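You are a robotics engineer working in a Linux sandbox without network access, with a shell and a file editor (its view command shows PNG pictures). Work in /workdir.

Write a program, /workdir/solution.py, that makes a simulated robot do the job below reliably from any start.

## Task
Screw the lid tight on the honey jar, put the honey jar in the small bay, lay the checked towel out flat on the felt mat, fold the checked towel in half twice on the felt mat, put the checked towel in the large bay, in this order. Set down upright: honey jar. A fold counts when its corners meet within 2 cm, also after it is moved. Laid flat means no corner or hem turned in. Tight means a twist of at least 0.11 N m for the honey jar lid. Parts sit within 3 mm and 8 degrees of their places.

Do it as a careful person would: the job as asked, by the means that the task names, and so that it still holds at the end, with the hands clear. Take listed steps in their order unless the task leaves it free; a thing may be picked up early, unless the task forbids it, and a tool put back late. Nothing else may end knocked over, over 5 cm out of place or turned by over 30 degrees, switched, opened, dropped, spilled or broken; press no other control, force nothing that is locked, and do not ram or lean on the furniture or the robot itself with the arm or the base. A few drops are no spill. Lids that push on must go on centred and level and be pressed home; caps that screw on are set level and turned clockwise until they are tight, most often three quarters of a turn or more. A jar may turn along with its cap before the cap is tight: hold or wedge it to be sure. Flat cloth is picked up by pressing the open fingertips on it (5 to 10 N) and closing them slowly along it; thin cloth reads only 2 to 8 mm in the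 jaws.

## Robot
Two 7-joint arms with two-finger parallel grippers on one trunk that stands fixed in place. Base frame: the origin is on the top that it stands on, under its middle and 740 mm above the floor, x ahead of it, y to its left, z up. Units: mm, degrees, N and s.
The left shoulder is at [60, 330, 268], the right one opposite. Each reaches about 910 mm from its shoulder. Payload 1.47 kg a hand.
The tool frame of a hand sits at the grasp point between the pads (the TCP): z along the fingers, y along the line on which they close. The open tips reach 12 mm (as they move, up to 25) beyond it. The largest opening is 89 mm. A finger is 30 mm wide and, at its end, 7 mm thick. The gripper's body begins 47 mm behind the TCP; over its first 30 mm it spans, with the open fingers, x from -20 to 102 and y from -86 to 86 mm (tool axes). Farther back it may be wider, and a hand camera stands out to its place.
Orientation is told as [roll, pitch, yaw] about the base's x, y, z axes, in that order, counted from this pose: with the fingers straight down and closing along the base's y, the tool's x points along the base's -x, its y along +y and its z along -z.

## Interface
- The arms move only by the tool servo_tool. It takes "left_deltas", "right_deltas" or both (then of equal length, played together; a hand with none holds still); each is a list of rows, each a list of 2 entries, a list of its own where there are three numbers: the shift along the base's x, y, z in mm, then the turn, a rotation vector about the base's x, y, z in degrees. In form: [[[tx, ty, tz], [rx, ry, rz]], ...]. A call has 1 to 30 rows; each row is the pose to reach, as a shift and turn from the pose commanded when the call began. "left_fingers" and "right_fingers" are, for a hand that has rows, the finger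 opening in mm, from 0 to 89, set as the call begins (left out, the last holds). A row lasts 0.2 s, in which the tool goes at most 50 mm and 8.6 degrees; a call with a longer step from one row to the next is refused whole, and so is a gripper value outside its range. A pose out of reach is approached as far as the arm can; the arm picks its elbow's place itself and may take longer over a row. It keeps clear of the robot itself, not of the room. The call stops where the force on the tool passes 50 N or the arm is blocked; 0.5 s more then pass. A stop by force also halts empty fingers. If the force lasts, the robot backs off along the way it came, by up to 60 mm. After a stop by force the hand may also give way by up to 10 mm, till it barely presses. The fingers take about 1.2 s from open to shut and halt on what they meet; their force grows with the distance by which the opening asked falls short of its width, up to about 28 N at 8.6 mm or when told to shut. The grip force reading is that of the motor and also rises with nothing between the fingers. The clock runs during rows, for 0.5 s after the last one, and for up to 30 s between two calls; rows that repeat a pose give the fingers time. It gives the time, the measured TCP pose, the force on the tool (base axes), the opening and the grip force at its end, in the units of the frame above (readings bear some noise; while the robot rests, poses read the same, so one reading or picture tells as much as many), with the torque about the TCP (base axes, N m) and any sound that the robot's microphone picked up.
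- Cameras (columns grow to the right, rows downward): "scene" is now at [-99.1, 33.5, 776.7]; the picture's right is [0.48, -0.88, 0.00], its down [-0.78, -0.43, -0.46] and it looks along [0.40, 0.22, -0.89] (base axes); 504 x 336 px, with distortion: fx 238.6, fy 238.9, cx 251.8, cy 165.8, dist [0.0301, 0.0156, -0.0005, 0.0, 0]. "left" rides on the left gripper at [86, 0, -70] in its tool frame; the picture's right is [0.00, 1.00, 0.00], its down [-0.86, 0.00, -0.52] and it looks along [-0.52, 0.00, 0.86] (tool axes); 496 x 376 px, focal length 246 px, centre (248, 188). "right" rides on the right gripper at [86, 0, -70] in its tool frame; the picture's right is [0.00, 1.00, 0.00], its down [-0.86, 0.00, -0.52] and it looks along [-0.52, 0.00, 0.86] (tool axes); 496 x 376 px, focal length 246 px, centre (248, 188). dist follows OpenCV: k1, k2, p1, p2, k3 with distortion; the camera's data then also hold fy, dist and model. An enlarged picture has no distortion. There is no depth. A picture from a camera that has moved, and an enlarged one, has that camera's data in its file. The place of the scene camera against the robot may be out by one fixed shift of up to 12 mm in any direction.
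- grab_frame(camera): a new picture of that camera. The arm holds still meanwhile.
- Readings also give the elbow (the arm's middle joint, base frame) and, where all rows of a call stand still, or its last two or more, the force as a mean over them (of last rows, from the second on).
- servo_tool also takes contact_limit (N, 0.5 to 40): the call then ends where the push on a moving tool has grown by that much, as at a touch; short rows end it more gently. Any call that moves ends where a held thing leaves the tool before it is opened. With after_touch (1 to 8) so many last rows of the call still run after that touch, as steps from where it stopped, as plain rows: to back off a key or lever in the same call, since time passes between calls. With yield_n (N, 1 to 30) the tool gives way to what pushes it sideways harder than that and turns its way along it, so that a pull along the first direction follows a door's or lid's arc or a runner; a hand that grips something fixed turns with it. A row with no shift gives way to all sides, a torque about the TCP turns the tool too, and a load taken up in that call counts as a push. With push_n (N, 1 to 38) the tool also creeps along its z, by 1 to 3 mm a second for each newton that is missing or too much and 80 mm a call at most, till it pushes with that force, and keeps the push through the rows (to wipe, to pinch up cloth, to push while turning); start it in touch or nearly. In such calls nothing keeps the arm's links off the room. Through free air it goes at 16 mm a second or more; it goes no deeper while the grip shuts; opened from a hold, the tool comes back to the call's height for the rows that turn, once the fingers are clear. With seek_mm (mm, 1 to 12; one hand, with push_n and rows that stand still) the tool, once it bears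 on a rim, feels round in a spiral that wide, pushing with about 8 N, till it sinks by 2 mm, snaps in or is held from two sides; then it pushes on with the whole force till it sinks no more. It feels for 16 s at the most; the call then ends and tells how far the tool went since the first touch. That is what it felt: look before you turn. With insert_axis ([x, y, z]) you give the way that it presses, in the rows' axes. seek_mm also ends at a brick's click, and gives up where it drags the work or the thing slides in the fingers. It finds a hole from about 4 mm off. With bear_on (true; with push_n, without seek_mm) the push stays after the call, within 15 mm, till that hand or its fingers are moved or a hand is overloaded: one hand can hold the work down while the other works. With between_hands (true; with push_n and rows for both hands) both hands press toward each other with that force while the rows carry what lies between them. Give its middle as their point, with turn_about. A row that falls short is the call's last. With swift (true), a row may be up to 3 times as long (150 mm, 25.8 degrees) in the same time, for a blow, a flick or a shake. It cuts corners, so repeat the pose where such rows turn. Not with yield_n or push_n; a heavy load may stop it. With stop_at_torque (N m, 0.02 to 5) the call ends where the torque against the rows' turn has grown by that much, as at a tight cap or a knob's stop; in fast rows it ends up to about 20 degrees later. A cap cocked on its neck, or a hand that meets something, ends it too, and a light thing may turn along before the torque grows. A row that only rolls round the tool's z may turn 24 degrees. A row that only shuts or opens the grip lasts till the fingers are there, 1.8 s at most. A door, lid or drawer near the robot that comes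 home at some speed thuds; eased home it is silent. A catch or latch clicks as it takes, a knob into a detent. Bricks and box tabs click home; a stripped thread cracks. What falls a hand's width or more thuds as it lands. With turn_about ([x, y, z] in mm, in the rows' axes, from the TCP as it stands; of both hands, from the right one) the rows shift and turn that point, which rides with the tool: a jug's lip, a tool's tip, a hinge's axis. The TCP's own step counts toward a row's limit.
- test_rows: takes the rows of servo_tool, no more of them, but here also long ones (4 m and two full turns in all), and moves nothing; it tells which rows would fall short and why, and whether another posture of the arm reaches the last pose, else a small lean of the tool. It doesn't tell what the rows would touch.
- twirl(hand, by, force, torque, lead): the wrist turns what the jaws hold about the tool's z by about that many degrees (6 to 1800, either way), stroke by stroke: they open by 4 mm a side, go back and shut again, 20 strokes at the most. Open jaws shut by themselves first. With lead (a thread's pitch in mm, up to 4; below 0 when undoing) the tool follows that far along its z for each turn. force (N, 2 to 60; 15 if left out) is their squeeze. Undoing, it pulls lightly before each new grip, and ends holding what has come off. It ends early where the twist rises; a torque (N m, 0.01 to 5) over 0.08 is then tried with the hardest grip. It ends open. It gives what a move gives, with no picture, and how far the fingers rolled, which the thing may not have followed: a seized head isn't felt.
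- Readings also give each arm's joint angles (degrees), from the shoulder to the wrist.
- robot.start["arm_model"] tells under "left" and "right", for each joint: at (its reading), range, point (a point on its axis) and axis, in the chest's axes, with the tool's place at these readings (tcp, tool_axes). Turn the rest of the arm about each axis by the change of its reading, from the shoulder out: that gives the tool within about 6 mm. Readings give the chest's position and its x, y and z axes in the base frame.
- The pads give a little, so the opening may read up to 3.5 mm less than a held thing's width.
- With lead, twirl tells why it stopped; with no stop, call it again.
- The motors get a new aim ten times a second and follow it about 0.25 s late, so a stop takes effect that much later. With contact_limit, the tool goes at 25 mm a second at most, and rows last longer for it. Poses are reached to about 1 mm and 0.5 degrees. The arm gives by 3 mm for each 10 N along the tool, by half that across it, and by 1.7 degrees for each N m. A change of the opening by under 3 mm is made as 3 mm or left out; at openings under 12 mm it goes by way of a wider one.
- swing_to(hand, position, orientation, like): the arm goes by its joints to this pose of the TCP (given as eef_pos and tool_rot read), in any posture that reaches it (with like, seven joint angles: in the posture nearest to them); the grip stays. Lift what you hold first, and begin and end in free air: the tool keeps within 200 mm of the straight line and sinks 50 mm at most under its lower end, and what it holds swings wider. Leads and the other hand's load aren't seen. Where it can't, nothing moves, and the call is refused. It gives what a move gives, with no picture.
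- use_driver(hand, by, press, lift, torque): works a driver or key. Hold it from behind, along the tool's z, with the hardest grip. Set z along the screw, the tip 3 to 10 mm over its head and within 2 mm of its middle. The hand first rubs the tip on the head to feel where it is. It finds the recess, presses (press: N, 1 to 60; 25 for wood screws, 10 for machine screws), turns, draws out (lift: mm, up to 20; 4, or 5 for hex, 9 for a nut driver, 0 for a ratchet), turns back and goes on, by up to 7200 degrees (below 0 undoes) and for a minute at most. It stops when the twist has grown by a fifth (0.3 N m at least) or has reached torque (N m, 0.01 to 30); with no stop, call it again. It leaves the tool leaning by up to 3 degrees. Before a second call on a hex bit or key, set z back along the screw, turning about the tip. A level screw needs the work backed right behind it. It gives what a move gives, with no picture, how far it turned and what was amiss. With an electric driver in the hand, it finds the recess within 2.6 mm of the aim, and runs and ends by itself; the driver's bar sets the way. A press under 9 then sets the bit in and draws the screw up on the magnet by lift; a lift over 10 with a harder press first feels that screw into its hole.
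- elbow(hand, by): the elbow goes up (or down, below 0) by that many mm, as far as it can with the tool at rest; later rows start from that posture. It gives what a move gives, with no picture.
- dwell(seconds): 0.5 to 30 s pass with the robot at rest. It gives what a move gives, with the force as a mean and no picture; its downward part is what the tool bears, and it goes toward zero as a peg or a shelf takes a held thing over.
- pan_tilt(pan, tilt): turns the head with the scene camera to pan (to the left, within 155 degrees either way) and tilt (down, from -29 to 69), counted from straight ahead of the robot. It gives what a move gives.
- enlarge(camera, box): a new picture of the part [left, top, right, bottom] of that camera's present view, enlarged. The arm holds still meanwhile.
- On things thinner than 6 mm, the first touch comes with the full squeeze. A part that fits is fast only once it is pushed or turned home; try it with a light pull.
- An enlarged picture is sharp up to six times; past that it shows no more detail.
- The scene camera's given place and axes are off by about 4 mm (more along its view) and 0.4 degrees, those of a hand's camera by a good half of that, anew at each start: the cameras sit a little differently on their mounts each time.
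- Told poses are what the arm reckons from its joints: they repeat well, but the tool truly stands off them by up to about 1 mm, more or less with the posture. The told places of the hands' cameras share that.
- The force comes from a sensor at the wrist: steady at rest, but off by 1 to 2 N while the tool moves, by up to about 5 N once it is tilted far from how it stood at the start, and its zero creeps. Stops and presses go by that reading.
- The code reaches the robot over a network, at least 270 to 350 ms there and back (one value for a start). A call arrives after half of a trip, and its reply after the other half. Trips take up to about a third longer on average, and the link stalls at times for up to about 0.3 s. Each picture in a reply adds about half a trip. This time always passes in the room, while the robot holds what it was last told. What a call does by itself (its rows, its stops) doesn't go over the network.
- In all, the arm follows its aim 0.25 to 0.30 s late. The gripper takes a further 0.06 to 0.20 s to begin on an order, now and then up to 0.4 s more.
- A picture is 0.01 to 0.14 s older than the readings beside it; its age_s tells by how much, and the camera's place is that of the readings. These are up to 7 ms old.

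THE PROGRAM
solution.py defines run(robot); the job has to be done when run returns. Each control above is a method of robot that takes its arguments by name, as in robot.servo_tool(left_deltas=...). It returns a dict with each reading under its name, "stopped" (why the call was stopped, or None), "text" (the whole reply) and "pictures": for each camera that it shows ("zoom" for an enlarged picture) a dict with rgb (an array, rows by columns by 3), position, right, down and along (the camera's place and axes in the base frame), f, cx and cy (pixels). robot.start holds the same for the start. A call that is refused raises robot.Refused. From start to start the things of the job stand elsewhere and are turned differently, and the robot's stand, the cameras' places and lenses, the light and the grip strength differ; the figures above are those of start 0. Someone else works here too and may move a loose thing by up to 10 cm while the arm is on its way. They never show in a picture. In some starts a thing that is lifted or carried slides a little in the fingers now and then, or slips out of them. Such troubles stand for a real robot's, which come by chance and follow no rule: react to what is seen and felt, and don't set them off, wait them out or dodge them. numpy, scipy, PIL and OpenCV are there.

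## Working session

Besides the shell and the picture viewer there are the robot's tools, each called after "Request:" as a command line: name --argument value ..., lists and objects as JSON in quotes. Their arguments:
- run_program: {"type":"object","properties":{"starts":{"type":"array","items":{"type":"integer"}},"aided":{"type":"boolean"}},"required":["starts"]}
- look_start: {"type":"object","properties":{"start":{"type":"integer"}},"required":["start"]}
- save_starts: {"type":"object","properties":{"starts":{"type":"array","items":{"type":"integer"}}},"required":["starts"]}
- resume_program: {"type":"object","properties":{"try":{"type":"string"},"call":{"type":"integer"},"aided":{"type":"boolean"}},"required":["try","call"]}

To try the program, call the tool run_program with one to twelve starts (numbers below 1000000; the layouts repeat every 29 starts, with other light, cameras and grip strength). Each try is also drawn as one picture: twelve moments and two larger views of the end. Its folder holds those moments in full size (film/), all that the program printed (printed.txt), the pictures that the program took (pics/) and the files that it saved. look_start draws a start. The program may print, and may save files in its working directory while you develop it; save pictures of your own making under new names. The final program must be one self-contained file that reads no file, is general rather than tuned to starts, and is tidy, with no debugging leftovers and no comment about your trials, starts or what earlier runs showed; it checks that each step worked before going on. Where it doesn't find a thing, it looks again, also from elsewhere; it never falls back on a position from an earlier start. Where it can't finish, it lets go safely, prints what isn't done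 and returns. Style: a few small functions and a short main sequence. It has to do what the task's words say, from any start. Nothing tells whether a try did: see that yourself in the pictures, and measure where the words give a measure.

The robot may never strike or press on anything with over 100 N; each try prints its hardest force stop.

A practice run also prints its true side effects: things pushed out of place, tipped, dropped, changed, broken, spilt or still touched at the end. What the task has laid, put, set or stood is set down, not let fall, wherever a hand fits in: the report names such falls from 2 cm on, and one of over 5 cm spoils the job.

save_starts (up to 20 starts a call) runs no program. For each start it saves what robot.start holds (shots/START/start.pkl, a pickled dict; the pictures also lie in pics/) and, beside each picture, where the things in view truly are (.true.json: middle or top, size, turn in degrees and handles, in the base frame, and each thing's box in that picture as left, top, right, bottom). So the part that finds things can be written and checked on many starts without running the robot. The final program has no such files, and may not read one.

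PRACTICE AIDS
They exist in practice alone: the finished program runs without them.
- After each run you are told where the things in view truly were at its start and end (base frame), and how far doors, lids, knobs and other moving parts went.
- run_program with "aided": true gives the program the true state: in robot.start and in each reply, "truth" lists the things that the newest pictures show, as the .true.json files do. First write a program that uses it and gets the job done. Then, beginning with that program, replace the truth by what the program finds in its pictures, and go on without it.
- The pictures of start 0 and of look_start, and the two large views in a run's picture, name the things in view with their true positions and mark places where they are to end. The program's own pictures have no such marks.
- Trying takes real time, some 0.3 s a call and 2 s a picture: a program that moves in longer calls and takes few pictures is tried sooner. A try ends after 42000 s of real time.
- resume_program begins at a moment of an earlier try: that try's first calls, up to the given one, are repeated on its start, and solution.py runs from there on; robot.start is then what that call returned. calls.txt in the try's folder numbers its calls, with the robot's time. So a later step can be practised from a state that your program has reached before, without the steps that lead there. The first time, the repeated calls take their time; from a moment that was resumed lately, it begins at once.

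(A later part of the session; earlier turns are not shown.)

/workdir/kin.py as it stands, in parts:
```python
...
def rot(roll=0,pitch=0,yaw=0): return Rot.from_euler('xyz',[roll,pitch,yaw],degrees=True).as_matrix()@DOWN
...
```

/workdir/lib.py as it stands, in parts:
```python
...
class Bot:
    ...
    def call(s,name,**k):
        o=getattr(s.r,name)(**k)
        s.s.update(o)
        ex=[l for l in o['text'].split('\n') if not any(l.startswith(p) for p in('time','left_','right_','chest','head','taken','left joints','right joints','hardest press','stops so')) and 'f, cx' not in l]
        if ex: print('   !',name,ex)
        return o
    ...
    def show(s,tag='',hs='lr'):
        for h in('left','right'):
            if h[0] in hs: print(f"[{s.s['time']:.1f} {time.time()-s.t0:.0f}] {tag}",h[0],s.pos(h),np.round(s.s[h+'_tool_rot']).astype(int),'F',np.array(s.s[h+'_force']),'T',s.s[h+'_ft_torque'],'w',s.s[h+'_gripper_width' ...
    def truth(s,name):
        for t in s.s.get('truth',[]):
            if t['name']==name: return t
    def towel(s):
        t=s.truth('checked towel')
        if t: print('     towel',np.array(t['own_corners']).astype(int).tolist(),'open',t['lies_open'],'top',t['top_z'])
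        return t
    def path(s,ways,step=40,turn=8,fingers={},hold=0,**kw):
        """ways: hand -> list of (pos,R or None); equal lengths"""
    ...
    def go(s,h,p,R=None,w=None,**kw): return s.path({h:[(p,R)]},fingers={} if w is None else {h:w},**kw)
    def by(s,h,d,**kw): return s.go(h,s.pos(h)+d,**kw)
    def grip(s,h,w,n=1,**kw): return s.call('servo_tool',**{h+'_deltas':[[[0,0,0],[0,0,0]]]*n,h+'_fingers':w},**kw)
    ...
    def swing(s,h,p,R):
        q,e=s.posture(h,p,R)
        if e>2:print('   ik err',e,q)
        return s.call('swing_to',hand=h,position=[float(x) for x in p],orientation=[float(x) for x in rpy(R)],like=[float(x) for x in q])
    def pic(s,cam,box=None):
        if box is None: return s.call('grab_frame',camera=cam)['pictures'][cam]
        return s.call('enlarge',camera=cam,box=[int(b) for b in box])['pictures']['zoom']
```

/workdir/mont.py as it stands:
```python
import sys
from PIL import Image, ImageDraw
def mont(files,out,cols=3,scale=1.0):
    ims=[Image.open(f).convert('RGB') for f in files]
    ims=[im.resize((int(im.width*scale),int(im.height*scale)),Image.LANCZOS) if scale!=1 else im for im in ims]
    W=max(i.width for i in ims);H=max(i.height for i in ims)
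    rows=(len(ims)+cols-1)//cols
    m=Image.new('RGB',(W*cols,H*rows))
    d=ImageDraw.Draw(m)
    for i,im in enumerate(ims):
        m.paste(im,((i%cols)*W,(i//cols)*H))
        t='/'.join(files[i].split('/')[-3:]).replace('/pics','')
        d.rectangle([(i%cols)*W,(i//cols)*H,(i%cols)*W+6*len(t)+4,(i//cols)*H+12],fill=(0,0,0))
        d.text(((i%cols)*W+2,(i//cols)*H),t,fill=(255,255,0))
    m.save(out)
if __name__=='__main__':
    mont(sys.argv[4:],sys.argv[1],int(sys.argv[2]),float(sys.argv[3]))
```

View /workdir/tmp/a.png

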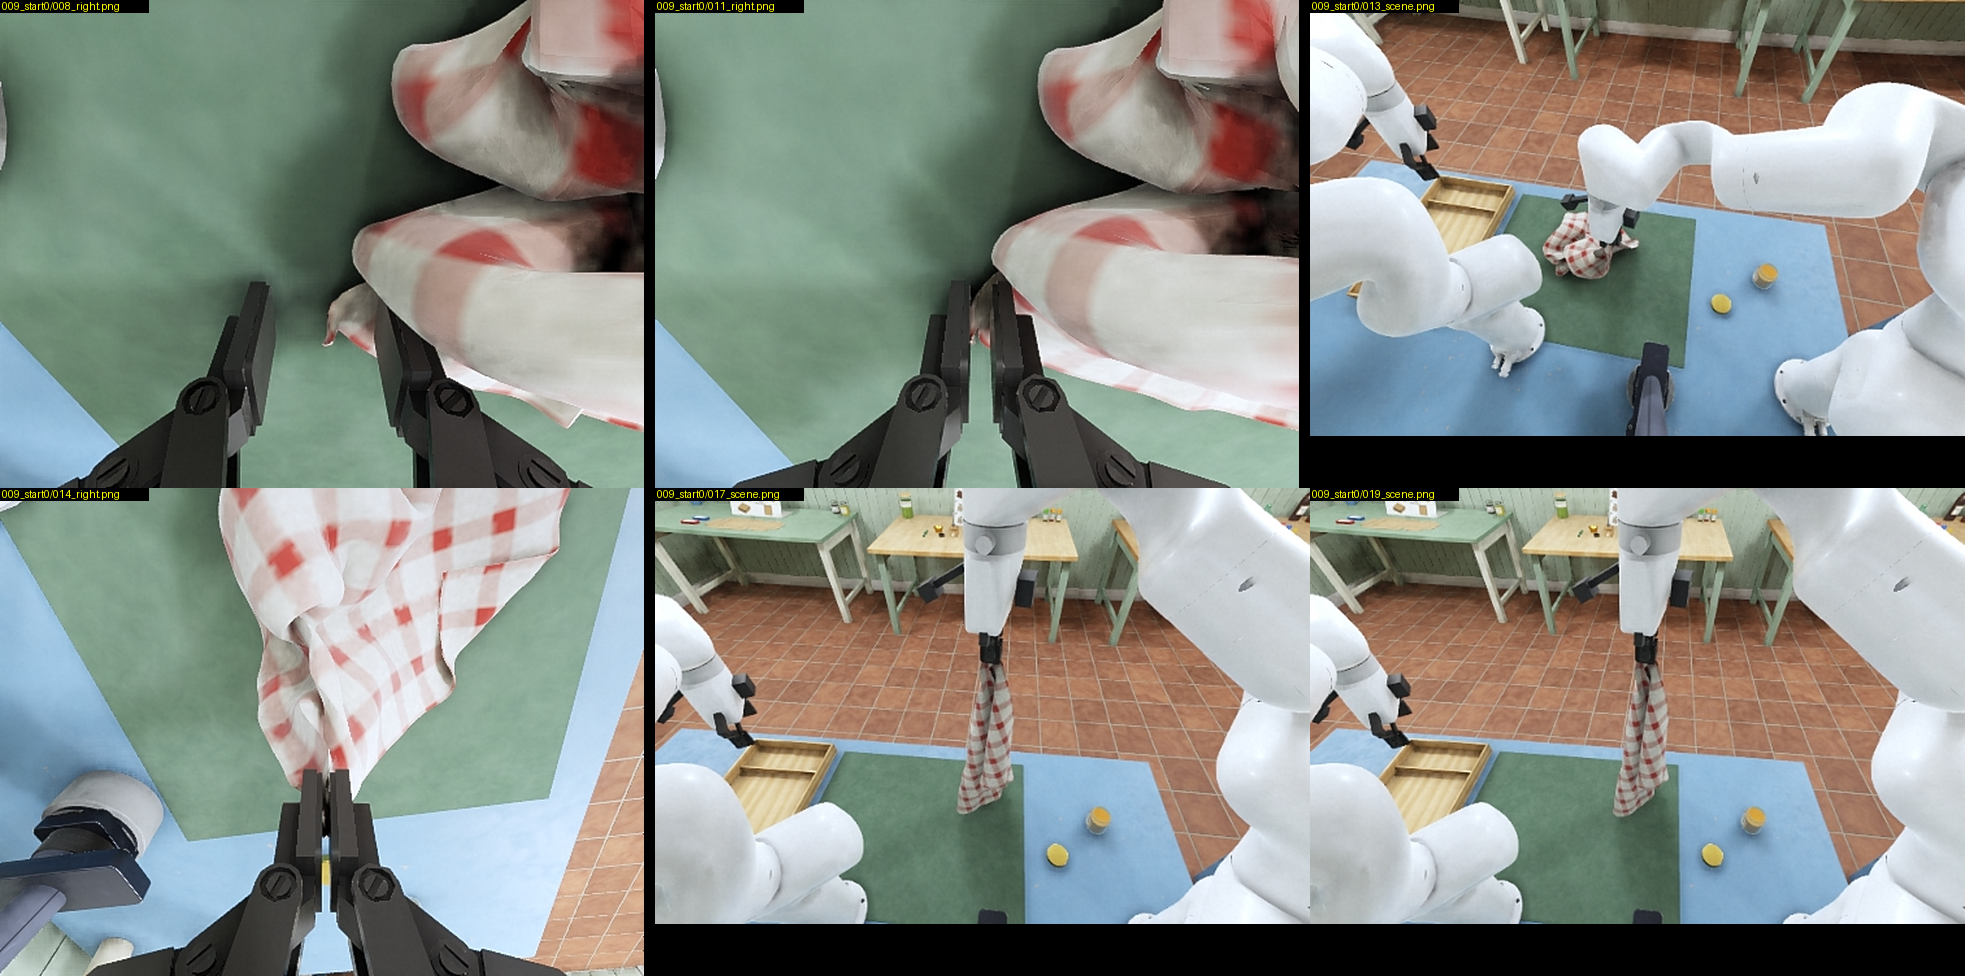

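```bash
cd /workdir; cat >> lib.py <<'EOF'

SH={'left':np.array([60.,330,268]),'right':np.array([60.,-330,268])}
def unit(v): v=np.array(v,float);return v/np.linalg.norm(v)
def azim(h,p): return np.degrees(np.arctan2(p[1]-SH[h][1],p[0]-SH[h][0]))
def lean(h,p,want=0):
    d=np.array(p,float)-SH[h];r=np.hypot(*d[:2])
    L=np.radians(np.arange(-70,91,1.))
    wr=r-247*np.sin(L)-76*np.cos(L);wz=d[2]+247*np.cos(L)-76*np.sin(L);D=np.hypot(wr,wz)
    up=np.arctan2(wz,wr)+np.arccos(np.clip((297.6**2+D**2-351**2)/(2*297.6*D),-1,1))
    ex=60+297.6*np.cos(up)*d[0]/r
    bad=np.maximum(0,175-D)+np.maximum(0,D-620)+np.maximum(0,-60-ex)
    return np.degrees(L[np.argmin(bad+0.05*abs(np.degrees(L)-want))])
def pose(h,p,yaw,want=0):
    a=np.radians(azim(h,p));l=np.radians(lean(h,p,want))
    return np.array(p,float),Rot.from_rotvec(l*np.array([np.sin(a),-np.cos(a),0])).as_matrix()@rot(yaw=yaw)
def pick_yaw(h,p,close_dir,pref=180):
    """yaw whose closing axis lies along close_dir, joint 7 nearest to pref-180"""
    y=np.degrees(np.arctan2(close_dir[1],close_dir[0]))-90
    c=azim(h,p)+pref
    return c+(y-c+90)%180-90
def pinch(b,ts,w=40,n=7,z0=30,above=90):
    """ts: hand -> (xy, yaw)"""
    b.path({h:[pose(h,[*p[:2],above],y),pose(h,[*p[:2],z0],y)] for h,(p,y) in ts.items()},fingers={h:w for h in ts})
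    for h in ts: b.grip(h,w,n=2,push_n=n);b.show('press',h[0])
    for h in ts: b.grip(h,0,n=3,push_n=n);b.show('pinch',h[0])
def proj(pic,P):
    d=np.array(P,float)-pic['position']
    return np.stack([d@pic['right']/(d@pic['along'])*pic['f']+pic['cx'],d@pic['down']/(d@pic['along'])*pic['f']+pic['cy']],-1)
def overview(b):
    if 'scene0' not in b.__dict__: b.scene0=b.pic('scene')
    uv=proj(b.scene0,[[x,y,0] for x in(80,540) for y in(-330,400)])
    p=b.pic('scene',[*uv.min(0),*uv.max(0)]);b.towel();return p
def corners(b): return np.array(b.truth('checked towel')['own_corners'])
EOF
cat > solution.py <<'EOF'
import sys;sys.path.insert(0,'/workdir')
from lib import *
def run(robot):
    b=Bot(robot)
    b.call('pan_tilt',pan=5,tilt=58)
    b.swing('left',*pose('left',[400,480,250],180))
    b.swing('right',*pose('right',[330,-150,200],200))
    overview(b)
    C=corners(b);c=np.array(b.truth('checked towel')['centre'])
    u=unit((c-C[0])[:2]);p=C[0][:2]+12*u
    yr=pick_yaw('right',p,u)
    pinch(b,{'right':(p,yr)})
    b.path({'right':[pose('right',q,yr) for q in([260,80,250],[330,170,585])]},hold=3);b.show('hang','r');overview(b)
    b.path({'right':[pose('right',q,yr) for q in([330,120,480],[330,-280,110])]});b.show('laid','r');overview(b)
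    C=corners(b);u=unit((C[0]-C[2])[:2]);p=C[2][:2]+12*u
    yl=pick_yaw('left',p,u,pref=150)
    pinch(b,{'left':(p,yl)})
    b.path({'left':[pose('left',q,yl) for q in([400,240,320],)],'right':[pose('right',q,yr) for q in([400,-240,320],)]},hold=2);b.show('diag');overview(b)
    b.path({'left':[pose('left',q,yl) for q in([410,245,270],[230,245,50],)],'right':[pose('right',q,yr) for q in([410,-245,270],[230,-245,50],)]});b.show('diag laid');overview(b)
EOF
```

```text
(no output)
```

Request:
run_program --starts '[1,3,16,23]' --aided true

```text
start 1: the program ran to its end; ended at 42 s after 19 calls; force stops 0; side effects: gift towel is still touched; picture: runs/010_start1/film.png
truly, at the start (base frame, mm): honey jar middle [455.0, -221.0, 31.0], turned 24.0 degrees; honey jar lid middle [311.0, -265.0, 6.0], turned -162.0 degrees; small bay top [427.0, 535.0, 6.0], turned 90.0 degrees; checked towel middle [233.0, 183.0, 25.0], its own corners [[122.0, 91.0, 6.0], [175.0, 202.0, 4.0], [320.0, 235.0, 4.0], [378.0, 124.0, 4.0]], 28% lying open; felt mat top [265.0, 110.0, 3.0], turned 90.0 degrees; gift tray middle [275.0, 535.0, 20.0], turned -90.0 degrees
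truly, at the end (base frame, mm): honey jar middle [455.0, -221.0, 31.0], turned 24.0 degrees; honey jar lid middle [311.0, -265.0, 6.0], turned -162.0 degrees; small bay top [427.0, 535.0, 6.0], turned 90.0 degrees; checked towel middle [347.0, -118.0, 15.0], its own corners [[221.0, -244.0, 25.0], [319.0, 31.0, 4.0], [245.0, 111.0, 15.0], [376.0, -241.0, 1.0]], 32% lying open; felt mat top [265.0, 110.0, 3.0], turned 90.0 degrees; large bay top [230.0, 535.0, 6.0], turned 90.0 degrees; gift tray middle [275.0, 535.0, 20.0], turned -90.0 degrees
     towel [[122, 91, 6], [175, 202, 4], [320, 235, 4], [378, 124, 4]] open 0.28 top 79.0
[15.6 54] press r [132.9  99.9  28.6] [  0   0 -50] F [ 1.3 -0.9  6.2] T [0.01, -0.18, -0.02] w 40.2 0.4 el [ 104 -209  537] j7 -41
[17.8 79] pinch r [133.3 101.2  31.7] [  0   0 -50] F [1.9 1.9 6.5] T [-0.02, -0.07, 0.02] w 2.1 28.2 el [ 103 -211  538] j7 -42
[22.5 123] hang r [328.6 167.3 580.4] [ 28  11 -47] F [ 0.6  0.6 -0.7] T [-0.06, 0.07, 0.01] w 2.1 28.2 el [ 107 -255  552] j7 -66
     towel [[330, 184, 559], [370, 136, 125], [320, 184, 36], [303, 140, 298]] open 0.07 top 567.0
[28.1 179] laid r [ 329.9 -279.5  110.7] [  0   0 -50] F [ 0.   0.3 -0.1] T [0.01, -0.02, 0.01] w 2.1 27.8 el [ -26 -394  546] j7 -108
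     towel [[326, -275, 85], [354, 50, 4], [274, 183, 4], [341, -155, 4]] open 0.31 top 96.0
[33.0 237] press l [275.3 169.8  29.2] [   0    0 -174] F [-3.  -1.   7.6] T [-0.22, 0.09, -0.06] w 39.9 0.4 el [ 25 294 561] j7 24
[35.3 264] pinch l [276.9 169.4  30.1] [   0    0 -173] F [-0.5 -1.8  5.4] T [-0.04, 0.07, 0.01] w 0.0 21.3 el [ 25 293 561] j7 25
   ! servo_tool ['stopped in row 3 (left hand): the held thing left the tool; the commanded pose is now the measured one']
[36.6 279] diag l [306.4 189.5 100.4] [   0    0 -173] F [-0.2 -0.1  0. ] T [0.02, -0.04, 0.0] w 0.0 21.9 el [-42 298 546] j7 19
[36.6 279] diag r [ 348.  -268.9  164.4] [  0   0 -50] F [ 0.1  0.3 -0.2] T [0.0, -0.02, 0.0] w 2.1 27.8 el [ -32 -399  542] j7 -108
     towel [[344, -264, 138], [353, 50, 4], [259, 172, 6], [337, -168, 4]] open 0.31 top 150.0
[40.9 334] diag laid l [230.2 245.2  50.3] [  -7  -11 -173] F [ 0.1  0.  -0.1] T [0.02, 0.03, 0.01] w 0.0 21.9 el [-42 301 546] j7 17
[40.9 334] diag laid r [ 229.8 -245.8   49.8] [-13   3 -51] F [-0.2  0.1  0.2] T [0.0, -0.06, 0.02] w 2.1 28.1 el [   0 -383  555] j7 -98
     towel [[221, -244, 25], [319, 31, 4], [245, 111, 15], [376, -241, 1]] open 0.32 top 60.0

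start 3: the program ran to its end; ended at 40 s after 19 calls; force stops 0; side effects: gift towel is still touched; picture: runs/010_start3/film.png
truly, at the start (base frame, mm): honey jar middle [442.0, -174.0, 31.0], turned -157.0 degrees; honey jar lid middle [188.0, -174.0, 6.0], turned -61.0 degrees; small bay top [477.0, 585.0, 6.0], turned 90.0 degrees; checked towel middle [339.0, 221.0, 26.0], its own corners [[237.0, 115.0, 5.0], [281.0, 251.0, 4.0], [437.0, 284.0, 4.0], [399.0, 149.0, 22.0]], 25% lying open; felt mat top [315.0, 160.0, 3.0], turned 90.0 degrees; large bay top [280.0, 585.0, 6.0], turned 90.0 degrees; gift tray middle [325.0, 585.0, 20.0], turned -90.0 degrees
truly, at the end (base frame, mm): honey jar middle [442.0, -174.0, 31.0], turned -157.0 degrees; honey jar lid middle [188.0, -174.0, 6.0], turned -61.0 degrees; small bay top [477.0, 585.0, 6.0], turned 90.0 degrees; checked towel middle [339.0, 238.0, 20.0], its own corners [[280.0, 157.0, 4.0], [291.0, 258.0, 4.0], [353.0, 237.0, 52.0], [418.0, 226.0, 4.0]], 26% lying open; felt mat top [315.0, 160.0, 3.0], turned 90.0 degrees; large bay top [280.0, 585.0, 6.0], turned 90.0 degrees; candle middle [-105.0, -340.0, 50.0], turned 70.0 degrees; gift tray middle [325.0, 585.0, 20.0], turned -90.0 degrees; candle middle [-85.0, -410.0, 35.0], turned 104.0 degrees
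     towel [[237, 115, 5], [281, 251, 4], [437, 284, 4], [399, 149, 22]] open 0.25 top 74.0
[15.9 52] press r [246.9 124.7  29.1] [  0   0 -44] F [ 1.2 -0.7  6.1] T [0.08, -0.09, -0.04] w 40.0 0.7 el [ 140 -189  518] j7 -62
[18.1 72] pinch r [247.6 126.6  29.3] [  0   0 -44] F [1.5 1.7 7.2] T [0.04, -0.08, -0.01] w 0.0 17.9 el [ 141 -188  517] j7 -62
   ! servo_tool ['stopped in row 3 (right hand): the held thing left the tool; the commanded pose is now the measured one']
[19.5 81] hang r [249.7 104.9 107.7] [  0   0 -44] F [ 0.2 -0.1 -0.3] T [0.03, 0.03, 0.0] w 0.0 17.9 el [ 113 -238  546] j7 -67
     towel [[226, 121, 4], [281, 251, 4], [437, 284, 4], [400, 148, 19]] open 0.26 top 74.0
[25.7 99] laid r [ 329.2 -279.6  109.5] [  0   0 -44] F [0.3 0.2 0.1] T [-0.01, 0.04, -0.01] w 0.0 18.1 el [ -25 -392  546] j7 -116
     towel [[226, 121, 4], [281, 251, 4], [437, 284, 4], [400, 148, 19]] open 0.26 top 74.0
[30.1 127] press l [427.8 276.1  29.9] [  0   0 128] F [-1.8  0.2  6.2] T [-0.06, 0.17, -0.02] w 40.0 1.7 el [142 324 554] j7 -41
[32.6 156] pinch l [429.4 276.6  31.1] [  0   0 128] F [0.2 0.4 6.6] T [0.06, 0.06, 0.0] w 2.5 21.4 el [141 324 555] j7 -41
[35.5 186] diag l [397.7 239.9 316.2] [  0   0 128] F [-0.2  0.5 -0.2] T [-0.07, -0.02, 0.0] w 2.5 21.5 el [-20 321 554] j7 -42
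[35.5 186] diag r [ 399.8 -240.1  319.9] [  0   0 -44] F [0.2 0.  0.2] T [0.02, 0.04, 0.0] w 0.0 18.4 el [  -2 -384  554] j7 -115
     towel [[279, 163, 4], [291, 258, 4], [448, 230, 179], [401, 267, 97]] open 0.17 top 305.0
[38.9 225] diag laid l [229.8 245.5  50.2] [  6 -12 127] F [0.7 0.2 0.9] T [-0.04, 0.04, 0.01] w 2.5 21.7 el [-30 325 552] j7 -35
[38.9 225] diag laid r [ 229.7 -244.8   49.7] [-12   4 -45] F [ 0.1 -0.5  0.3] T [0.09, 0.0, -0.01] w 0.0 17.7 el [   0 -381  555] j7 -104
     towel [[280, 157, 4], [291, 258, 4], [353, 237, 52], [418, 226, 4]] open 0.26 top 52.0

start 16: the program ran to its end; ended at 41 s after 19 calls; force stops 0; side effects: gift towel is still touched; picture: runs/010_start16/film.png
truly, at the start (base frame, mm): honey jar middle [323.0, -274.0, 31.0], turned -44.0 degrees; honey jar lid middle [96.0, -224.0, 6.0], turned -103.0 degrees; small bay top [377.0, 535.0, 6.0], turned 90.0 degrees; checked towel middle [185.0, 184.0, 26.0], its own corners [[104.0, 80.0, 5.0], [138.0, 209.0, 4.0], [267.0, 272.0, 4.0], [229.0, 126.0, 26.0]], 21% lying open; felt mat top [215.0, 110.0, 3.0], turned 90.0 degrees; gift tray middle [225.0, 535.0, 20.0], turned -90.0 degrees
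truly, at the end (base frame, mm): honey jar middle [323.0, -274.0, 31.0], turned -44.0 degrees; honey jar lid middle [96.0, -224.0, 6.0], turned -103.0 degrees; small bay top [377.0, 535.0, 6.0], turned 90.0 degrees; checked towel middle [293.0, 15.0, 11.0], its own corners [[226.0, -246.0, 35.0], [392.0, 90.0, 4.0], [254.0, 292.0, 23.0], [425.0, -61.0, 4.0]], 52% lying open; felt mat top [215.0, 110.0, 3.0], turned 90.0 degrees; gift tray middle [225.0, 535.0, 20.0], turned -90.0 degrees
     towel [[104, 80, 5], [138, 209, 4], [267, 272, 4], [229, 126, 26]] open 0.21 top 82.0
[15.7 57] press r [112.5  91.5  28.8] [  1   0 -38] F [ 1.2 -0.3  6.7] T [0.05, -0.22, -0.03] w 40.3 0.9 el [  95 -216  541] j7 -52
[18.0 79] pinch r [112.7  91.6  29.9] [  0   0 -38] F [1.  0.5 7.3] T [-0.08, -0.03, 0.01] w 1.7 27.6 el [  95 -216  541] j7 -52
[22.6 118] hang r [328.8 167.9 581.1] [ 30   5 -37] F [-0.1  0.2 -0.1] T [-0.08, 0.03, -0.01] w 1.7 27.6 el [ 107 -254  552] j7 -79
     towel [[331, 176, 567], [326, 162, 120], [364, 207, 21], [295, 196, 284]] open 0.07 top 570.0
[27.5 168] laid r [ 329.2 -280.2  109.6] [  0   0 -38] F [-0.6  0.1  0. ] T [0.04, -0.09, 0.0] w 1.7 28.2 el [ -25 -399  545] j7 -121
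     towel [[328, -279, 94], [305, 57, 4], [326, 194, 7], [349, -119, 4]] open 0.3 top 98.0
[32.3 220] press l [326.1 179.8  29.7] [  0   0 180] F [-2.8 -0.6  7.1] T [-0.18, 0.01, -0.08] w 40.3 1.0 el [ 75 300 564] j7 22
[34.5 248] pinch l [327.8 179.7  30.7] [   0    1 -180] F [-0.7 -1.8  7.4] T [-0.06, -0.11, -0.05] w 2.0 27.6 el [ 74 300 564] j7 22
[37.4 279] diag l [398.3 241.9 317.9] [   0    0 -180] F [-0.2 -1.2 -0.1] T [-0.03, -0.03, -0.05] w 2.0 28.0 el [-22 304 553] j7 7
[37.4 279] diag r [ 400.1 -240.1  320. ] [  0   0 -38] F [-0.1  1.6 -0.3] T [0.01, -0.03, 0.02] w 1.7 27.5 el [   0 -388  554] j7 -120
     towel [[399, -239, 304], [418, 88, 22], [445, 272, 262], [437, -63, 93]] open 0.14 top 308.0
[40.7 317] diag laid l [229.7 245.7  49.5] [  -6  -12 -179] F [-0.3 -1.8  0.3] T [-0.12, -0.05, -0.04] w 2.0 28.1 el [-38 310 548] j7 13
[40.7 317] diag laid r [ 230.3 -245.    50.2] [-12   6 -38] F [-0.1  2.4 -0.1] T [0.04, -0.04, 0.03] w 1.7 27.7 el [   1 -387  554] j7 -110
     towel [[226, -246, 35], [392, 90, 4], [254, 292, 23], [425, -61, 4]] open 0.52 top 38.0

start 23: the program ran to its end; ended at 43 s after 19 calls; force stops 0; side effects: gift towel is still touched; picture: runs/010_start23/film.png
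truly, at the start (base frame, mm): honey jar middle [218.0, -140.0, 31.0], turned 33.0 degrees; honey jar lid middle [417.0, -165.0, 6.0], turned -105.0 degrees; small bay top [427.0, 635.0, 6.0], turned 90.0 degrees; checked towel middle [284.0, 294.0, 25.0], its own corners [[174.0, 213.0, 8.0], [255.0, 304.0, 4.0], [386.0, 359.0, 4.0], [337.0, 293.0, 28.0]], 23% lying open; felt mat top [265.0, 210.0, 3.0], turned 90.0 degrees; gift tray middle [275.0, 635.0, 20.0], turned -90.0 degrees
truly, at the end (base frame, mm): honey jar middle [218.0, -140.0, 31.0], turned 33.0 degrees; honey jar lid middle [417.0, -165.0, 6.0], turned -105.0 degrees; small bay top [427.0, 635.0, 6.0], turned 90.0 degrees; checked towel middle [337.0, 249.0, 22.0], its own corners [[424.0, 128.0, 4.0], [256.0, 304.0, 4.0], [421.0, 254.0, 4.0], [307.0, 221.0, 19.0]], 26% lying open; felt mat top [265.0, 210.0, 3.0], turned 90.0 degrees; large bay top [230.0, 635.0, 6.0], turned 90.0 degrees; gift tray middle [275.0, 635.0, 20.0], turned -90.0 degrees
     towel [[174, 213, 8], [255, 304, 4], [386, 359, 4], [337, 293, 28]] open 0.23 top 77.0
   ! servo_tool ["right hand out of reach, approached as far as the arm can: row 14 (row 14: the arm would meet the robot's body; short by 5.0 mm and 1.0 degrees)"]
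   ! servo_tool ["right hand out of reach, approached as far as the arm can: row 1 (row 1: the arm would meet the robot's body; short by 0.0 mm and 0.0 degrees)"]
[17.0 42] press r [187.2 216.4  89.4] [  0   0 -55] F [ 0.   0.3 -0.1] T [-0.03, -0.01, 0.0] w 40.1 0.0 el [ 313 -191  341] j7 -7
   ! servo_tool ["right hand out of reach, approached as far as the arm can: row 2 (row 2: the arm would meet the robot's body; short by 0.0 mm and 0.0 degrees)"]
[19.1 50] pinch r [186.1 216.2  87.4] [  0   0 -55] F [-0.2 -0.3  0. ] T [0.06, -0.03, 0.0] w 0.0 21.2 el [ 319 -188  304] j7 -6
[23.6 60] hang r [329.7 169.4 585. ] [ 28  13 -51] F [ 0.5 -0.1  0.2] T [-0.02, 0.05, 0.03] w 0.0 21.6 el [ 228 -230  492] j7 -39
     towel [[174, 213, 8], [255, 304, 4], [386, 359, 4], [337, 293, 28]] open 0.23 top 77.0
[28.6 76] laid r [ 329.6 -280.1  109.3] [  0   0 -53] F [ 0.3 -0.6  0.3] T [0.1, 0.06, -0.02] w 0.0 21.4 el [ 113 -622  239] j7 -58
     towel [[174, 213, 8], [255, 304, 4], [386, 359, 4], [337, 293, 28]] open 0.23 top 77.0
[33.1 102] press l [376.1 351.1  32.2] [  0   0 124] F [-1.3 -1.   7.6] T [-0.15, 0.23, 0.0] w 40.9 2.4 el [ 96 332 564] j7 -59
[35.1 124] pinch l [375.8 351.2  32.1] [  0   0 124] F [-1.6 -1.2  6.7] T [-0.06, 0.11, -0.01] w 2.1 28.1 el [ 95 332 564] j7 -60
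[38.0 151] diag l [399.4 240.2 318.3] [  0   0 125] F [ 0.   0.1 -0.2] T [-0.01, 0.01, -0.02] w 2.1 28.2 el [-19 322 555] j7 -44
[38.0 151] diag r [ 400.  -239.4  319.8] [  0   0 -54] F [ 0.1 -0.2  0. ] T [0.03, 0.02, -0.01] w 0.0 21.6 el [ 213 -560  378] j7 -56
     towel [[423, 127, 4], [255, 304, 4], [425, 255, 4], [411, 226, 203]] open 0.21 top 310.0
[42.2 191] diag laid l [230.9 245.1  50.4] [  6 -11 124] F [-0.5  0.   0.2] T [0.0, -0.11, -0.02] w 2.1 27.4 el [-26 328 553] j7 -37
[42.2 191] diag laid r [ 230.3 -245.8   50.1] [-12   2 -54] F [-0.2 -0.3  0.4] T [0.06, -0.04, -0.01] w 0.0 22.9 el [ 133 -618  260] j7 -45
     towel [[424, 128, 4], [256, 304, 4], [421, 254, 4], [307, 221, 19]] open 0.26 top 63.0
```

```bash
cd /workdir; stat -c '%w %y %n' runs/010_start*/solution.py runs/010_start*/printed.txt; python3 mont.py tmp/a.png 4 1.0 $(for s in 1 16; do ls runs/010_start$s/pics/0*zoom.png | tail -4; done)
```

```text
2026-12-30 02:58:41.360831250 +0000 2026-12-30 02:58:41.362935960 +0000 runs/010_start1/solution.py
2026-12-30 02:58:45.608831059 +0000 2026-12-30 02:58:45.608950523 +0000 runs/010_start16/solution.py
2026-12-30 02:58:42.172831213 +0000 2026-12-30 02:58:42.176173675 +0000 runs/010_start23/solution.py
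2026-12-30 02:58:43.476831155 +0000 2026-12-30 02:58:43.477607826 +0000 runs/010_start3/solution.py
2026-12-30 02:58:41.891685478 +0000 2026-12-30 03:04:23.544815883 +0000 runs/010_start1/printed.txt
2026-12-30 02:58:46.123111134 +0000 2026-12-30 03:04:08.816816544 +0000 runs/010_start16/printed.txt
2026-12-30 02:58:42.700831190 +0000 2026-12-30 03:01:59.588822348 +0000 runs/010_start23/printed.txt
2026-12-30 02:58:44.022379548 +0000 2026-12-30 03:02:35.248820746 +0000 runs/010_start3/printed.txt
```

View /workdir/tmp/a.png

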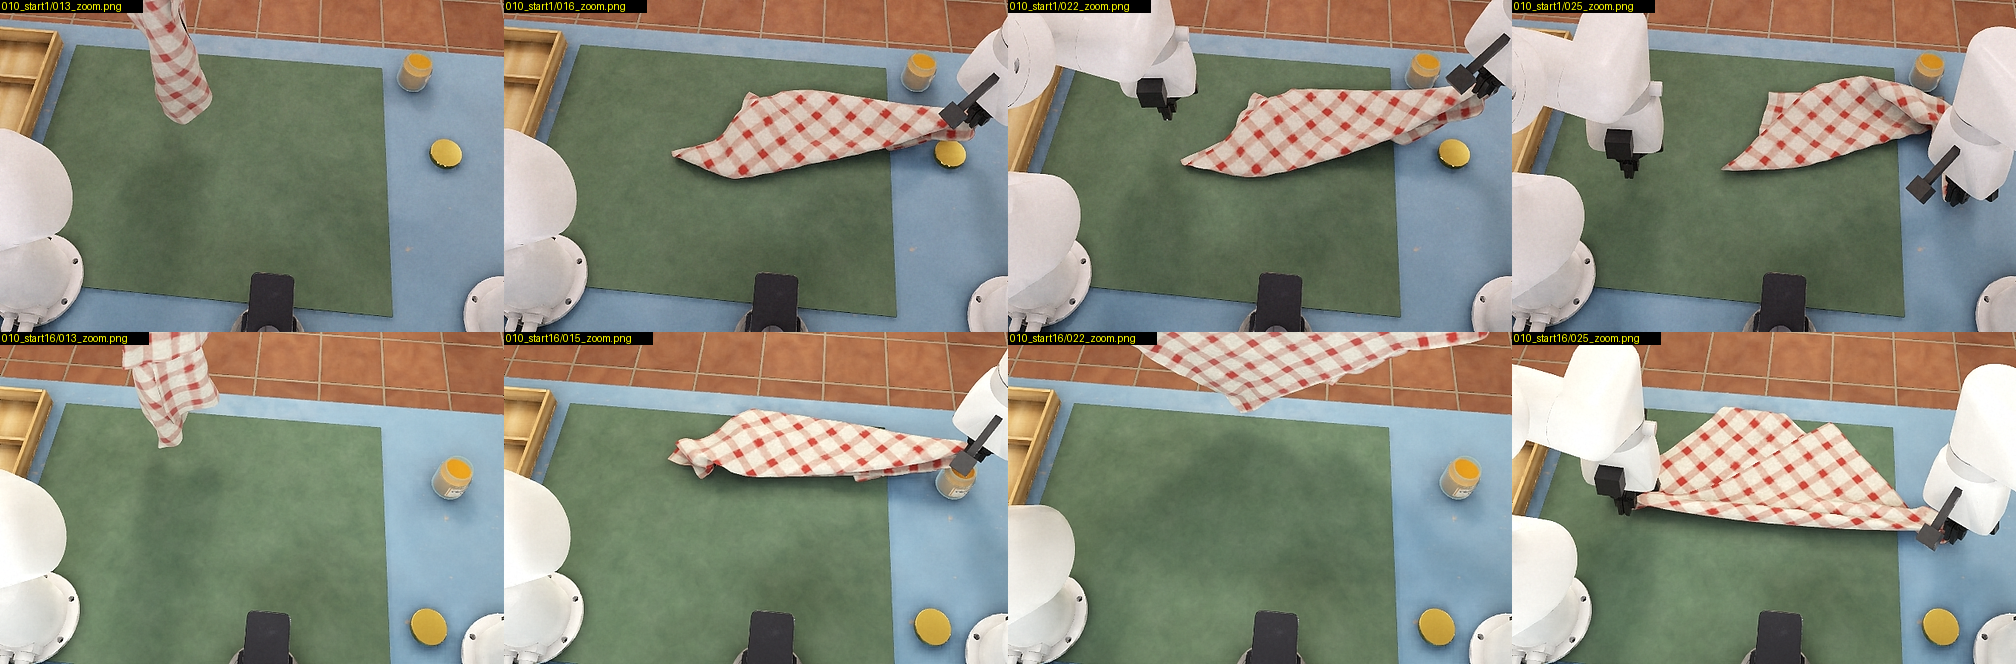

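```bash
cd /workdir; cat > vis.py <<'EOF'
import numpy as np, cv2, json, pickle
def load(f):
    d=json.load(open(f.replace('.png','.json')))
    p={k:(np.array(v) if isinstance(v,list) else v) for k,v in d.items()}
    p['rgb']=cv2.imread(f)[...,::-1].copy();return p
def project(pic,P):
    d=np.asarray(P,float)-pic['position']
    z=np.maximum(d@pic['along'],1e-3);x=d@pic['right']/z;y=d@pic['down']/z
    if 'dist' in pic:
        k1,k2,p1,p2,k3=pic['dist'];r=x*x+y*y;s=1+r*(k1+r*(k2+r*k3))
        x,y=x*s+2*p1*x*y+p2*(r+2*x*x),y*s+p1*(r+2*y*y)+2*p2*x*y
    return np.stack([x*pic['f']+pic['cx'],y*pic.get('fy',pic['f'])+pic['cy']],-1)
def top(pic,z=3,x=(0,600),y=(-500,850),s=1.):
    X,Y=np.meshgrid(np.arange(x[1],x[0],-s),np.arange(y[1],y[0],-s),indexing='ij')
    uv=(project(pic,np.stack([X,Y,np.full_like(X,z)],-1))-0.5).astype(np.float32)
    return cv2.remap(pic['rgb'],uv[...,0],uv[...,1],cv2.INTER_LINEAR),X,Y
EOF
python3 - <<'EOF'
import sys;sys.path.insert(0,'/workdir')
from vis import *
np.set_printoptions(precision=2,suppress=True,linewidth=170)
rows=[]
for s in range(40):
    t={x['name']:x for x in json.load(open(f'/workdir/shots/{s}/pics/000_scene.true.json'))['things']}
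    mx,my=t['small bay']['top'][0]-162,t['small bay']['top'][1]-425
    for cam in('scene','left'):
        p=load(f'/workdir/shots/{s}/pics/000_{cam}.png')
        def col(P,r=2):
            u,v=project(p,P).astype(int)
            if not(r<=u<p['rgb'].shape[1]-r and r<=v<p['rgb'].shape[0]-r):return np.full(3,np.nan)
            c=p['rgb'][v-r:v+r+1,u-r:u+r+1].reshape(-1,3).mean(0);return np.array([c[1],np.log(c[0]/c[1]),np.log(c[2]/c[1])])
        tow=np.full(3,np.nan)
        u,v=project(p,t['checked towel']['centre']).astype(int)
        a=p['rgb'][max(v-20,0):max(v+20,0),max(u-20,0):u+20].reshape(-1,3).astype(float)+1
        if len(a)>100:
            w=a[(a[:,1]>np.percentile(a[:,1],80))].mean(0);tow=np.array([w[1],np.log(w[0]/w[1]),np.log(w[2]/w[1])])
        rows.append(np.r_[cam=='left',col([mx+170,my-200 if cam=='scene' else my+220,3]),col([mx+100,my-330,0] if cam=='scene' else [mx+220,my+200,0],1),tow,col([mx+160,my+400,6]),col([mx+400,my,0],5)])
rows=np.array(rows)
print('cam | mat G,rg,bg | table | towel white | tray | floor')
for c in(0,1):
    for q in(0,10,50,90,100): print(q,np.nanpercentile(rows[rows[:,0]==c],q,axis=0))
EOF
```

```text
cam | mat G,rg,bg | table | towel white | tray | floor
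0 [  0.    65.68  -0.28  -0.35  73.    -0.34  -1.6  127.94  -0.01  -0.16 110.36   0.    -0.54  48.65   0.3   -0.47]
10 [  0.    82.67  -0.25  -0.31 111.62  -0.27  -0.26 154.61   0.05  -0.12 126.85   0.09  -0.49  64.64   0.38  -0.42]
50 [  0.   102.74  -0.19  -0.27 142.28  -0.21   0.13 177.07   0.1   -0.09 155.56   0.2   -0.4   87.45   0.47  -0.38]
90 [  0.   126.77  -0.16  -0.21 173.29   0.06   0.17 209.09   0.13  -0.04 196.55   0.27  -0.23 116.75   0.53  -0.31]
100 [  0.   149.28  -0.07  -0.17 195.89   0.39   0.19 229.12   0.18   0.01 232.48   0.29  -0.01 144.04   0.57  -0.21]
0 [  1.   106.2   -0.26  -0.31 141.    -0.26   0.03 155.62  -0.03  -0.14 170.36   0.02  -0.42  32.47  -0.02  -0.45]
10 [  1.   117.44  -0.22  -0.28 162.6   -0.21   0.06 182.61   0.    -0.08 179.64   0.07  -0.36  51.54   0.23  -0.37]
50 [  1.   135.76  -0.16  -0.24 181.72  -0.15   0.1  207.7    0.04  -0.06 203.     0.1   -0.29 110.4    0.34  -0.31]
90 [  1.   150.85  -0.12  -0.19 197.83  -0.11   0.13 224.4    0.08  -0.04 218.57   0.17  -0.25 136.05   0.42  -0.21]
100 [  1.   160.36  -0.06  -0.14 218.22  -0.04   0.15 240.52   0.16  -0.01 239.76   0.24  -0.21 147.74   0.5   -0.04]
```

```bash
cd /workdir; cat > solution.py <<'EOF'
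import sys;sys.path.insert(0,'/workdir')
from lib import *
def st(b):
    j,l=b.truth('honey jar'),b.truth('honey jar lid')
    print('     jar',j and (j['centre'],j['yaw'],j['tilt']),'lid',l and (l['centre'],l['yaw'],l['tilt'],l['foot_top_z']), {k:v for k,v in (l or {}).items() if k not in('name','centre','size','yaw','tilt','foot_top_z','box')})
def run(robot):
    b=Bot(robot)
    J=np.array(b.truth('honey jar')['centre']);L=np.array(b.truth('honey jar lid')['centre'])
    b.call('pan_tilt',pan=-25,tilt=62)
    y0=azim('right',J)+335
    b.swing('right',[*L[:2],110],rot(yaw=y0));b.pic('right')
    b.go('right',[*L[:2],25.5],w=62);b.show('at lid','r');b.pic('right')
    b.grip('right',0);b.show('grip','r');st(b);b.pic('right')
    b.path({'right':[([*L[:2],110],None),([*J[:2],110],None),([*J[:2],92],None)]});b.show('over','r');b.pic('right');st(b)
    b.go('right',[*J[:2],70],contact_limit=4);b.show('touch','r');st(b)
    b.grip('right',0,n=2,push_n=10);b.show('push','r');st(b)
    for k in range(7):
        b.call('servo_tool',right_deltas=[[[0,0,0],[0,0,-7.5*i]] for i in range(1,7)],push_n=25,bear_on=True);b.show('turn','r');st(b)
    b.grip('right',70);b.by('right',[0,0,60]);st(b);b.pic('right')
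EOF
```

```text
(no output)
```

Request:
run_program --starts '[0]' --aided true

```text
start 0: the program ran to its end; ended at 34 s after 21 calls; force stops 0; side effects: none; picture: runs/011_start0/film.png
truly, at the start (base frame, mm): honey jar middle [308.0, -256.0, 31.0], turned 144.0 degrees; honey jar lid middle [220.0, -149.0, 6.0], turned -164.0 degrees; small bay top [427.0, 635.0, 6.0], turned 90.0 degrees; checked towel middle [311.0, 246.0, 26.0], its own corners [[180.0, 213.0, 10.0], [265.0, 282.0, 4.0], [422.0, 248.0, 7.0], [371.0, 202.0, 22.0]], 28% lying open; felt mat top [265.0, 210.0, 3.0], turned 90.0 degrees; gift tray middle [275.0, 635.0, 20.0], turned -90.0 degrees
truly, at the end (base frame, mm): honey jar middle [306.0, -257.0, 31.0], turned -143.0 degrees; honey jar lid middle [306.0, -257.0, 61.0], turned -111.0 degrees; small bay top [427.0, 635.0, 6.0], turned 90.0 degrees; checked towel middle [311.0, 246.0, 26.0], its own corners [[180.0, 213.0, 10.0], [265.0, 282.0, 4.0], [422.0, 248.0, 7.0], [371.0, 202.0, 22.0]], 28% lying open; felt mat top [265.0, 210.0, 3.0], turned 90.0 degrees; gift tray middle [275.0, 635.0, 20.0], turned -90.0 degrees
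 27.5 el [ -21 -403  545] j7 -144
     jar ([308.0, -256.0, 31.0], 144.0, 0) lid ([307.0, -256.0, 72.0], -164.0, 0, [66.0, 78.0]) {}
   ! servo_tool ["stopped in row 1 (right hand): the force on the tool changed by as much as was asked; the commanded pose now lies on the row's line, as far along as the tool got"]
[14.5 46] touch r [ 307.6 -256.1   80.5] [ 0  0 -8] F [-0.5  0.4 -0.2] T [-0.08, 0.0, -0.01] w 48.4 27.5 el [ -11 -397  549] j7 -144
     jar ([307.0, -256.0, 31.0], 145.0, 0) lid ([307.0, -256.0, 61.0], -163.0, 0, [55.0, 67.0]) {}
[15.9 55] push r [ 309.4 -256.2   79.3] [ 0  0 -8] F [-5.7 -2.3 13. ] T [-0.05, 0.12, -0.03] w 48.4 27.3 el [  -7 -396  550] j7 -144
     jar ([308.0, -256.0, 31.0], 145.0, 0) lid ([308.0, -256.0, 61.0], -162.0, 0, [55.0, 67.0]) {}
[18.2 69] turn r [ 313.8 -253.9   72.4] [  1   0 -53] F [-4.3  0.3 23.8] T [0.25, -0.04, 0.25] w 48.8 26.6 el [  -3 -373  556] j7 -105
     jar ([312.0, -251.0, 31.0], 125.0, 0) lid ([312.0, -251.0, 61.0], 159.0, 0, [55.0, 67.0]) {}
[20.3 79] turn r [ 316.  -253.3   71.7] [  2   1 -98] F [-1.3  2.5 22.9] T [0.08, -0.42, 0.19] w 50.0 28.4 el [  -7 -356  557] j7 -64
     jar ([318.0, -250.0, 31.0], 82.0, 0) lid ([318.0, -250.0, 61.0], 114.0, 0, [55.0, 67.0]) {}
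[22.4 89] turn r [ 319.  -252.9   71.8] [   2    2 -143] F [ 5.1  2.  23.3] T [-0.33, -0.37, 0.26] w 50.0 27.3 el [ -10 -338  557] j7 -22
     jar ([323.0, -252.0, 31.0], 37.0, 0) lid ([323.0, -252.0, 61.0], 68.0, 0, [55.0, 67.0]) {}
[24.5 100] turn r [ 320.2 -254.8   72.1] [  1   2 172] F [ 7.2 -4.1 26.5] T [-0.75, -0.13, 0.24] w 50.0 27.6 el [ -13 -320  556] j7 18
     jar ([324.0, -256.0, 31.0], -8.0, 1) lid ([324.0, -256.0, 61.0], 23.0, 1, [55.0, 68.0]) {}
[26.6 113] turn r [ 316.3 -256.7   72.1] [  0   1 127] F [ 4.  -8.7 25.8] T [-0.66, 0.28, 0.27] w 50.0 28.5 el [ -19 -303  554] j7 59
     jar ([319.0, -260.0, 32.0], -53.0, 1) lid ([318.0, -260.0, 62.0], -22.0, 1, [55.0, 68.0]) {}
[28.6 123] turn r [ 312.2 -258.    72.1] [ 1  0 82] F [-3.8 -9.8 27.2] T [-0.28, 0.75, 0.25] w 49.7 28.0 el [ -24 -285  550] j7 98
     jar ([311.0, -261.0, 31.0], -98.0, 1) lid ([311.0, -261.0, 61.0], -66.0, 1, [55.0, 68.0]) {}
[30.7 131] turn r [ 309.8 -255.3   71.9] [ 1  0 37] F [-8.6 -3.6 25.2] T [0.48, 0.65, 0.25] w 49.7 28.2 el [ -32 -265  544] j7 137
     jar ([306.0, -257.0, 31.0], -143.0, 0) lid ([306.0, -257.0, 61.0], -111.0, 0, [55.0, 67.0]) {}
     jar ([306.0, -257.0, 31.0], -143.0, 0) lid ([306.0, -257.0, 61.0], -111.0, 0, [55.0, 67.0]) {}
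```

```bash
cd /workdir; d=$(ls -d runs/*_start0 | tail -1); cat $d/printed.txt | cut -c1-260 | head -24; python3 mont.py tmp/a.png 3 1.2 $(ls $d/pics/0*_right.png | tail -5)
```

```text
[6.7 17] at lid r [ 220.4 -148.8   25.9] [ 0  0 -8] F [-0.1  0.  -0.1] T [-0.01, -0.01, -0.01] w 61.9 0.1 el [  41 -353  564] j7 -122
[9.3 25] grip r [ 220.1 -149.    26. ] [ 0  0 -8] F [ 0.6 -0.3  0.1] T [0.04, 0.07, 0.0] w 48.4 26.8 el [  41 -354  564] j7 -122
     jar ([308.0, -256.0, 31.0], 144.0, 0) lid ([220.0, -149.0, 6.0], -164.0, 0, [0.0, 12.0]) {}
[12.3 36] over r [ 307.9 -255.7   91.8] [ 0  0 -8] F [-0.1 -0.2 -0.6] T [0.03, 0.0, 0.0] w 48.4 27.5 el [ -21 -403  545] j7 -144
     jar ([308.0, -256.0, 31.0], 144.0, 0) lid ([307.0, -256.0, 72.0], -164.0, 0, [66.0, 78.0]) {}
   ! servo_tool ["stopped in row 1 (right hand): the force on the tool changed by as much as was asked; the commanded pose now lies on the row's line, as far along as the tool got"]
[14.5 46] touch r [ 307.6 -256.1   80.5] [ 0  0 -8] F [-0.5  0.4 -0.2] T [-0.08, 0.0, -0.01] w 48.4 27.5 el [ -11 -397  549] j7 -144
     jar ([307.0, -256.0, 31.0], 145.0, 0) lid ([307.0, -256.0, 61.0], -163.0, 0, [55.0, 67.0]) {}
[15.9 55] push r [ 309.4 -256.2   79.3] [ 0  0 -8] F [-5.7 -2.3 13. ] T [-0.05, 0.12, -0.03] w 48.4 27.3 el [  -7 -396  550] j7 -144
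     jar ([308.0, -256.0, 31.0], 145.0, 0) lid ([308.0, -256.0, 61.0], -162.0, 0, [55.0, 67.0]) {}
[18.2 69] turn r [ 313.8 -253.9   72.4] [  1   0 -53] F [-4.3  0.3 23.8] T [0.25, -0.04, 0.25] w 48.8 26.6 el [  -3 -373  556] j7 -105
     jar ([312.0, -251.0, 31.0], 125.0, 0) lid ([312.0, -251.0, 61.0], 159.0, 0, [55.0, 67.0]) {}
[20.3 79] turn r [ 316.  -253.3   71.7] [  2   1 -98] F [-1.3  2.5 22.9] T [0.08, -0.42, 0.19] w 50.0 28.4 el [  -7 -356  557] j7 -64
     jar ([318.0, -250.0, 31.0], 82.0, 0) lid ([318.0, -250.0, 61.0], 114.0, 0, [55.0, 67.0]) {}
[22.4 89] turn r [ 319.  -252.9   71.8] [   2    2 -143] F [ 5.1  2.  23.3] T [-0.33, -0.37, 0.26] w 50.0 27.3 el [ -10 -338  557] j7 -22
     jar ([323.0, -252.0, 31.0], 37.0, 0) lid ([323.0, -252.0, 61.0], 68.0, 0, [55.0, 67.0]) {}
[24.5 100] turn r [ 320.2 -254.8   72.1] [  1   2 172] F [ 7.2 -4.1 26.5] T [-0.75, -0.13, 0.24] w 50.0 27.6 el [ -13 -320  556] j7 18
     jar ([324.0, -256.0, 31.0], -8.0, 1) lid ([324.0, -256.0, 61.0], 23.0, 1, [55.0, 68.0]) {}
[26.6 113] turn r [ 316.3 -256.7   72.1] [  0   1 127] F [ 4.  -8.7 25.8] T [-0.66, 0.28, 0.27] w 50.0 28.5 el [ -19 -303  554] j7 59
     jar ([319.0, -260.0, 32.0], -53.0, 1) lid ([318.0, -260.0, 62.0], -22.0, 1, [55.0, 68.0]) {}
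[28.6 123] turn r [ 312.2 -258.    72.1] [ 1  0 82] F [-3.8 -9.8 27.2] T [-0.28, 0.75, 0.25] w 49.7 28.0 el [ -24 -285  550] j7 98
     jar ([311.0, -261.0, 31.0], -98.0, 1) lid ([311.0, -261.0, 61.0], -66.0, 1, [55.0, 68.0]) {}
[30.7 131] turn r [ 309.8 -255.3   71.9] [ 1  0 37] F [-8.6 -3.6 25.2] T [0.48, 0.65, 0.25] w 49.7 28.2 el [ -32 -265  544] j7 137
     jar ([306.0, -257.0, 31.0], -143.0, 0) lid ([306.0, -257.0, 61.0], -111.0, 0, [55.0, 67.0]) {}
```

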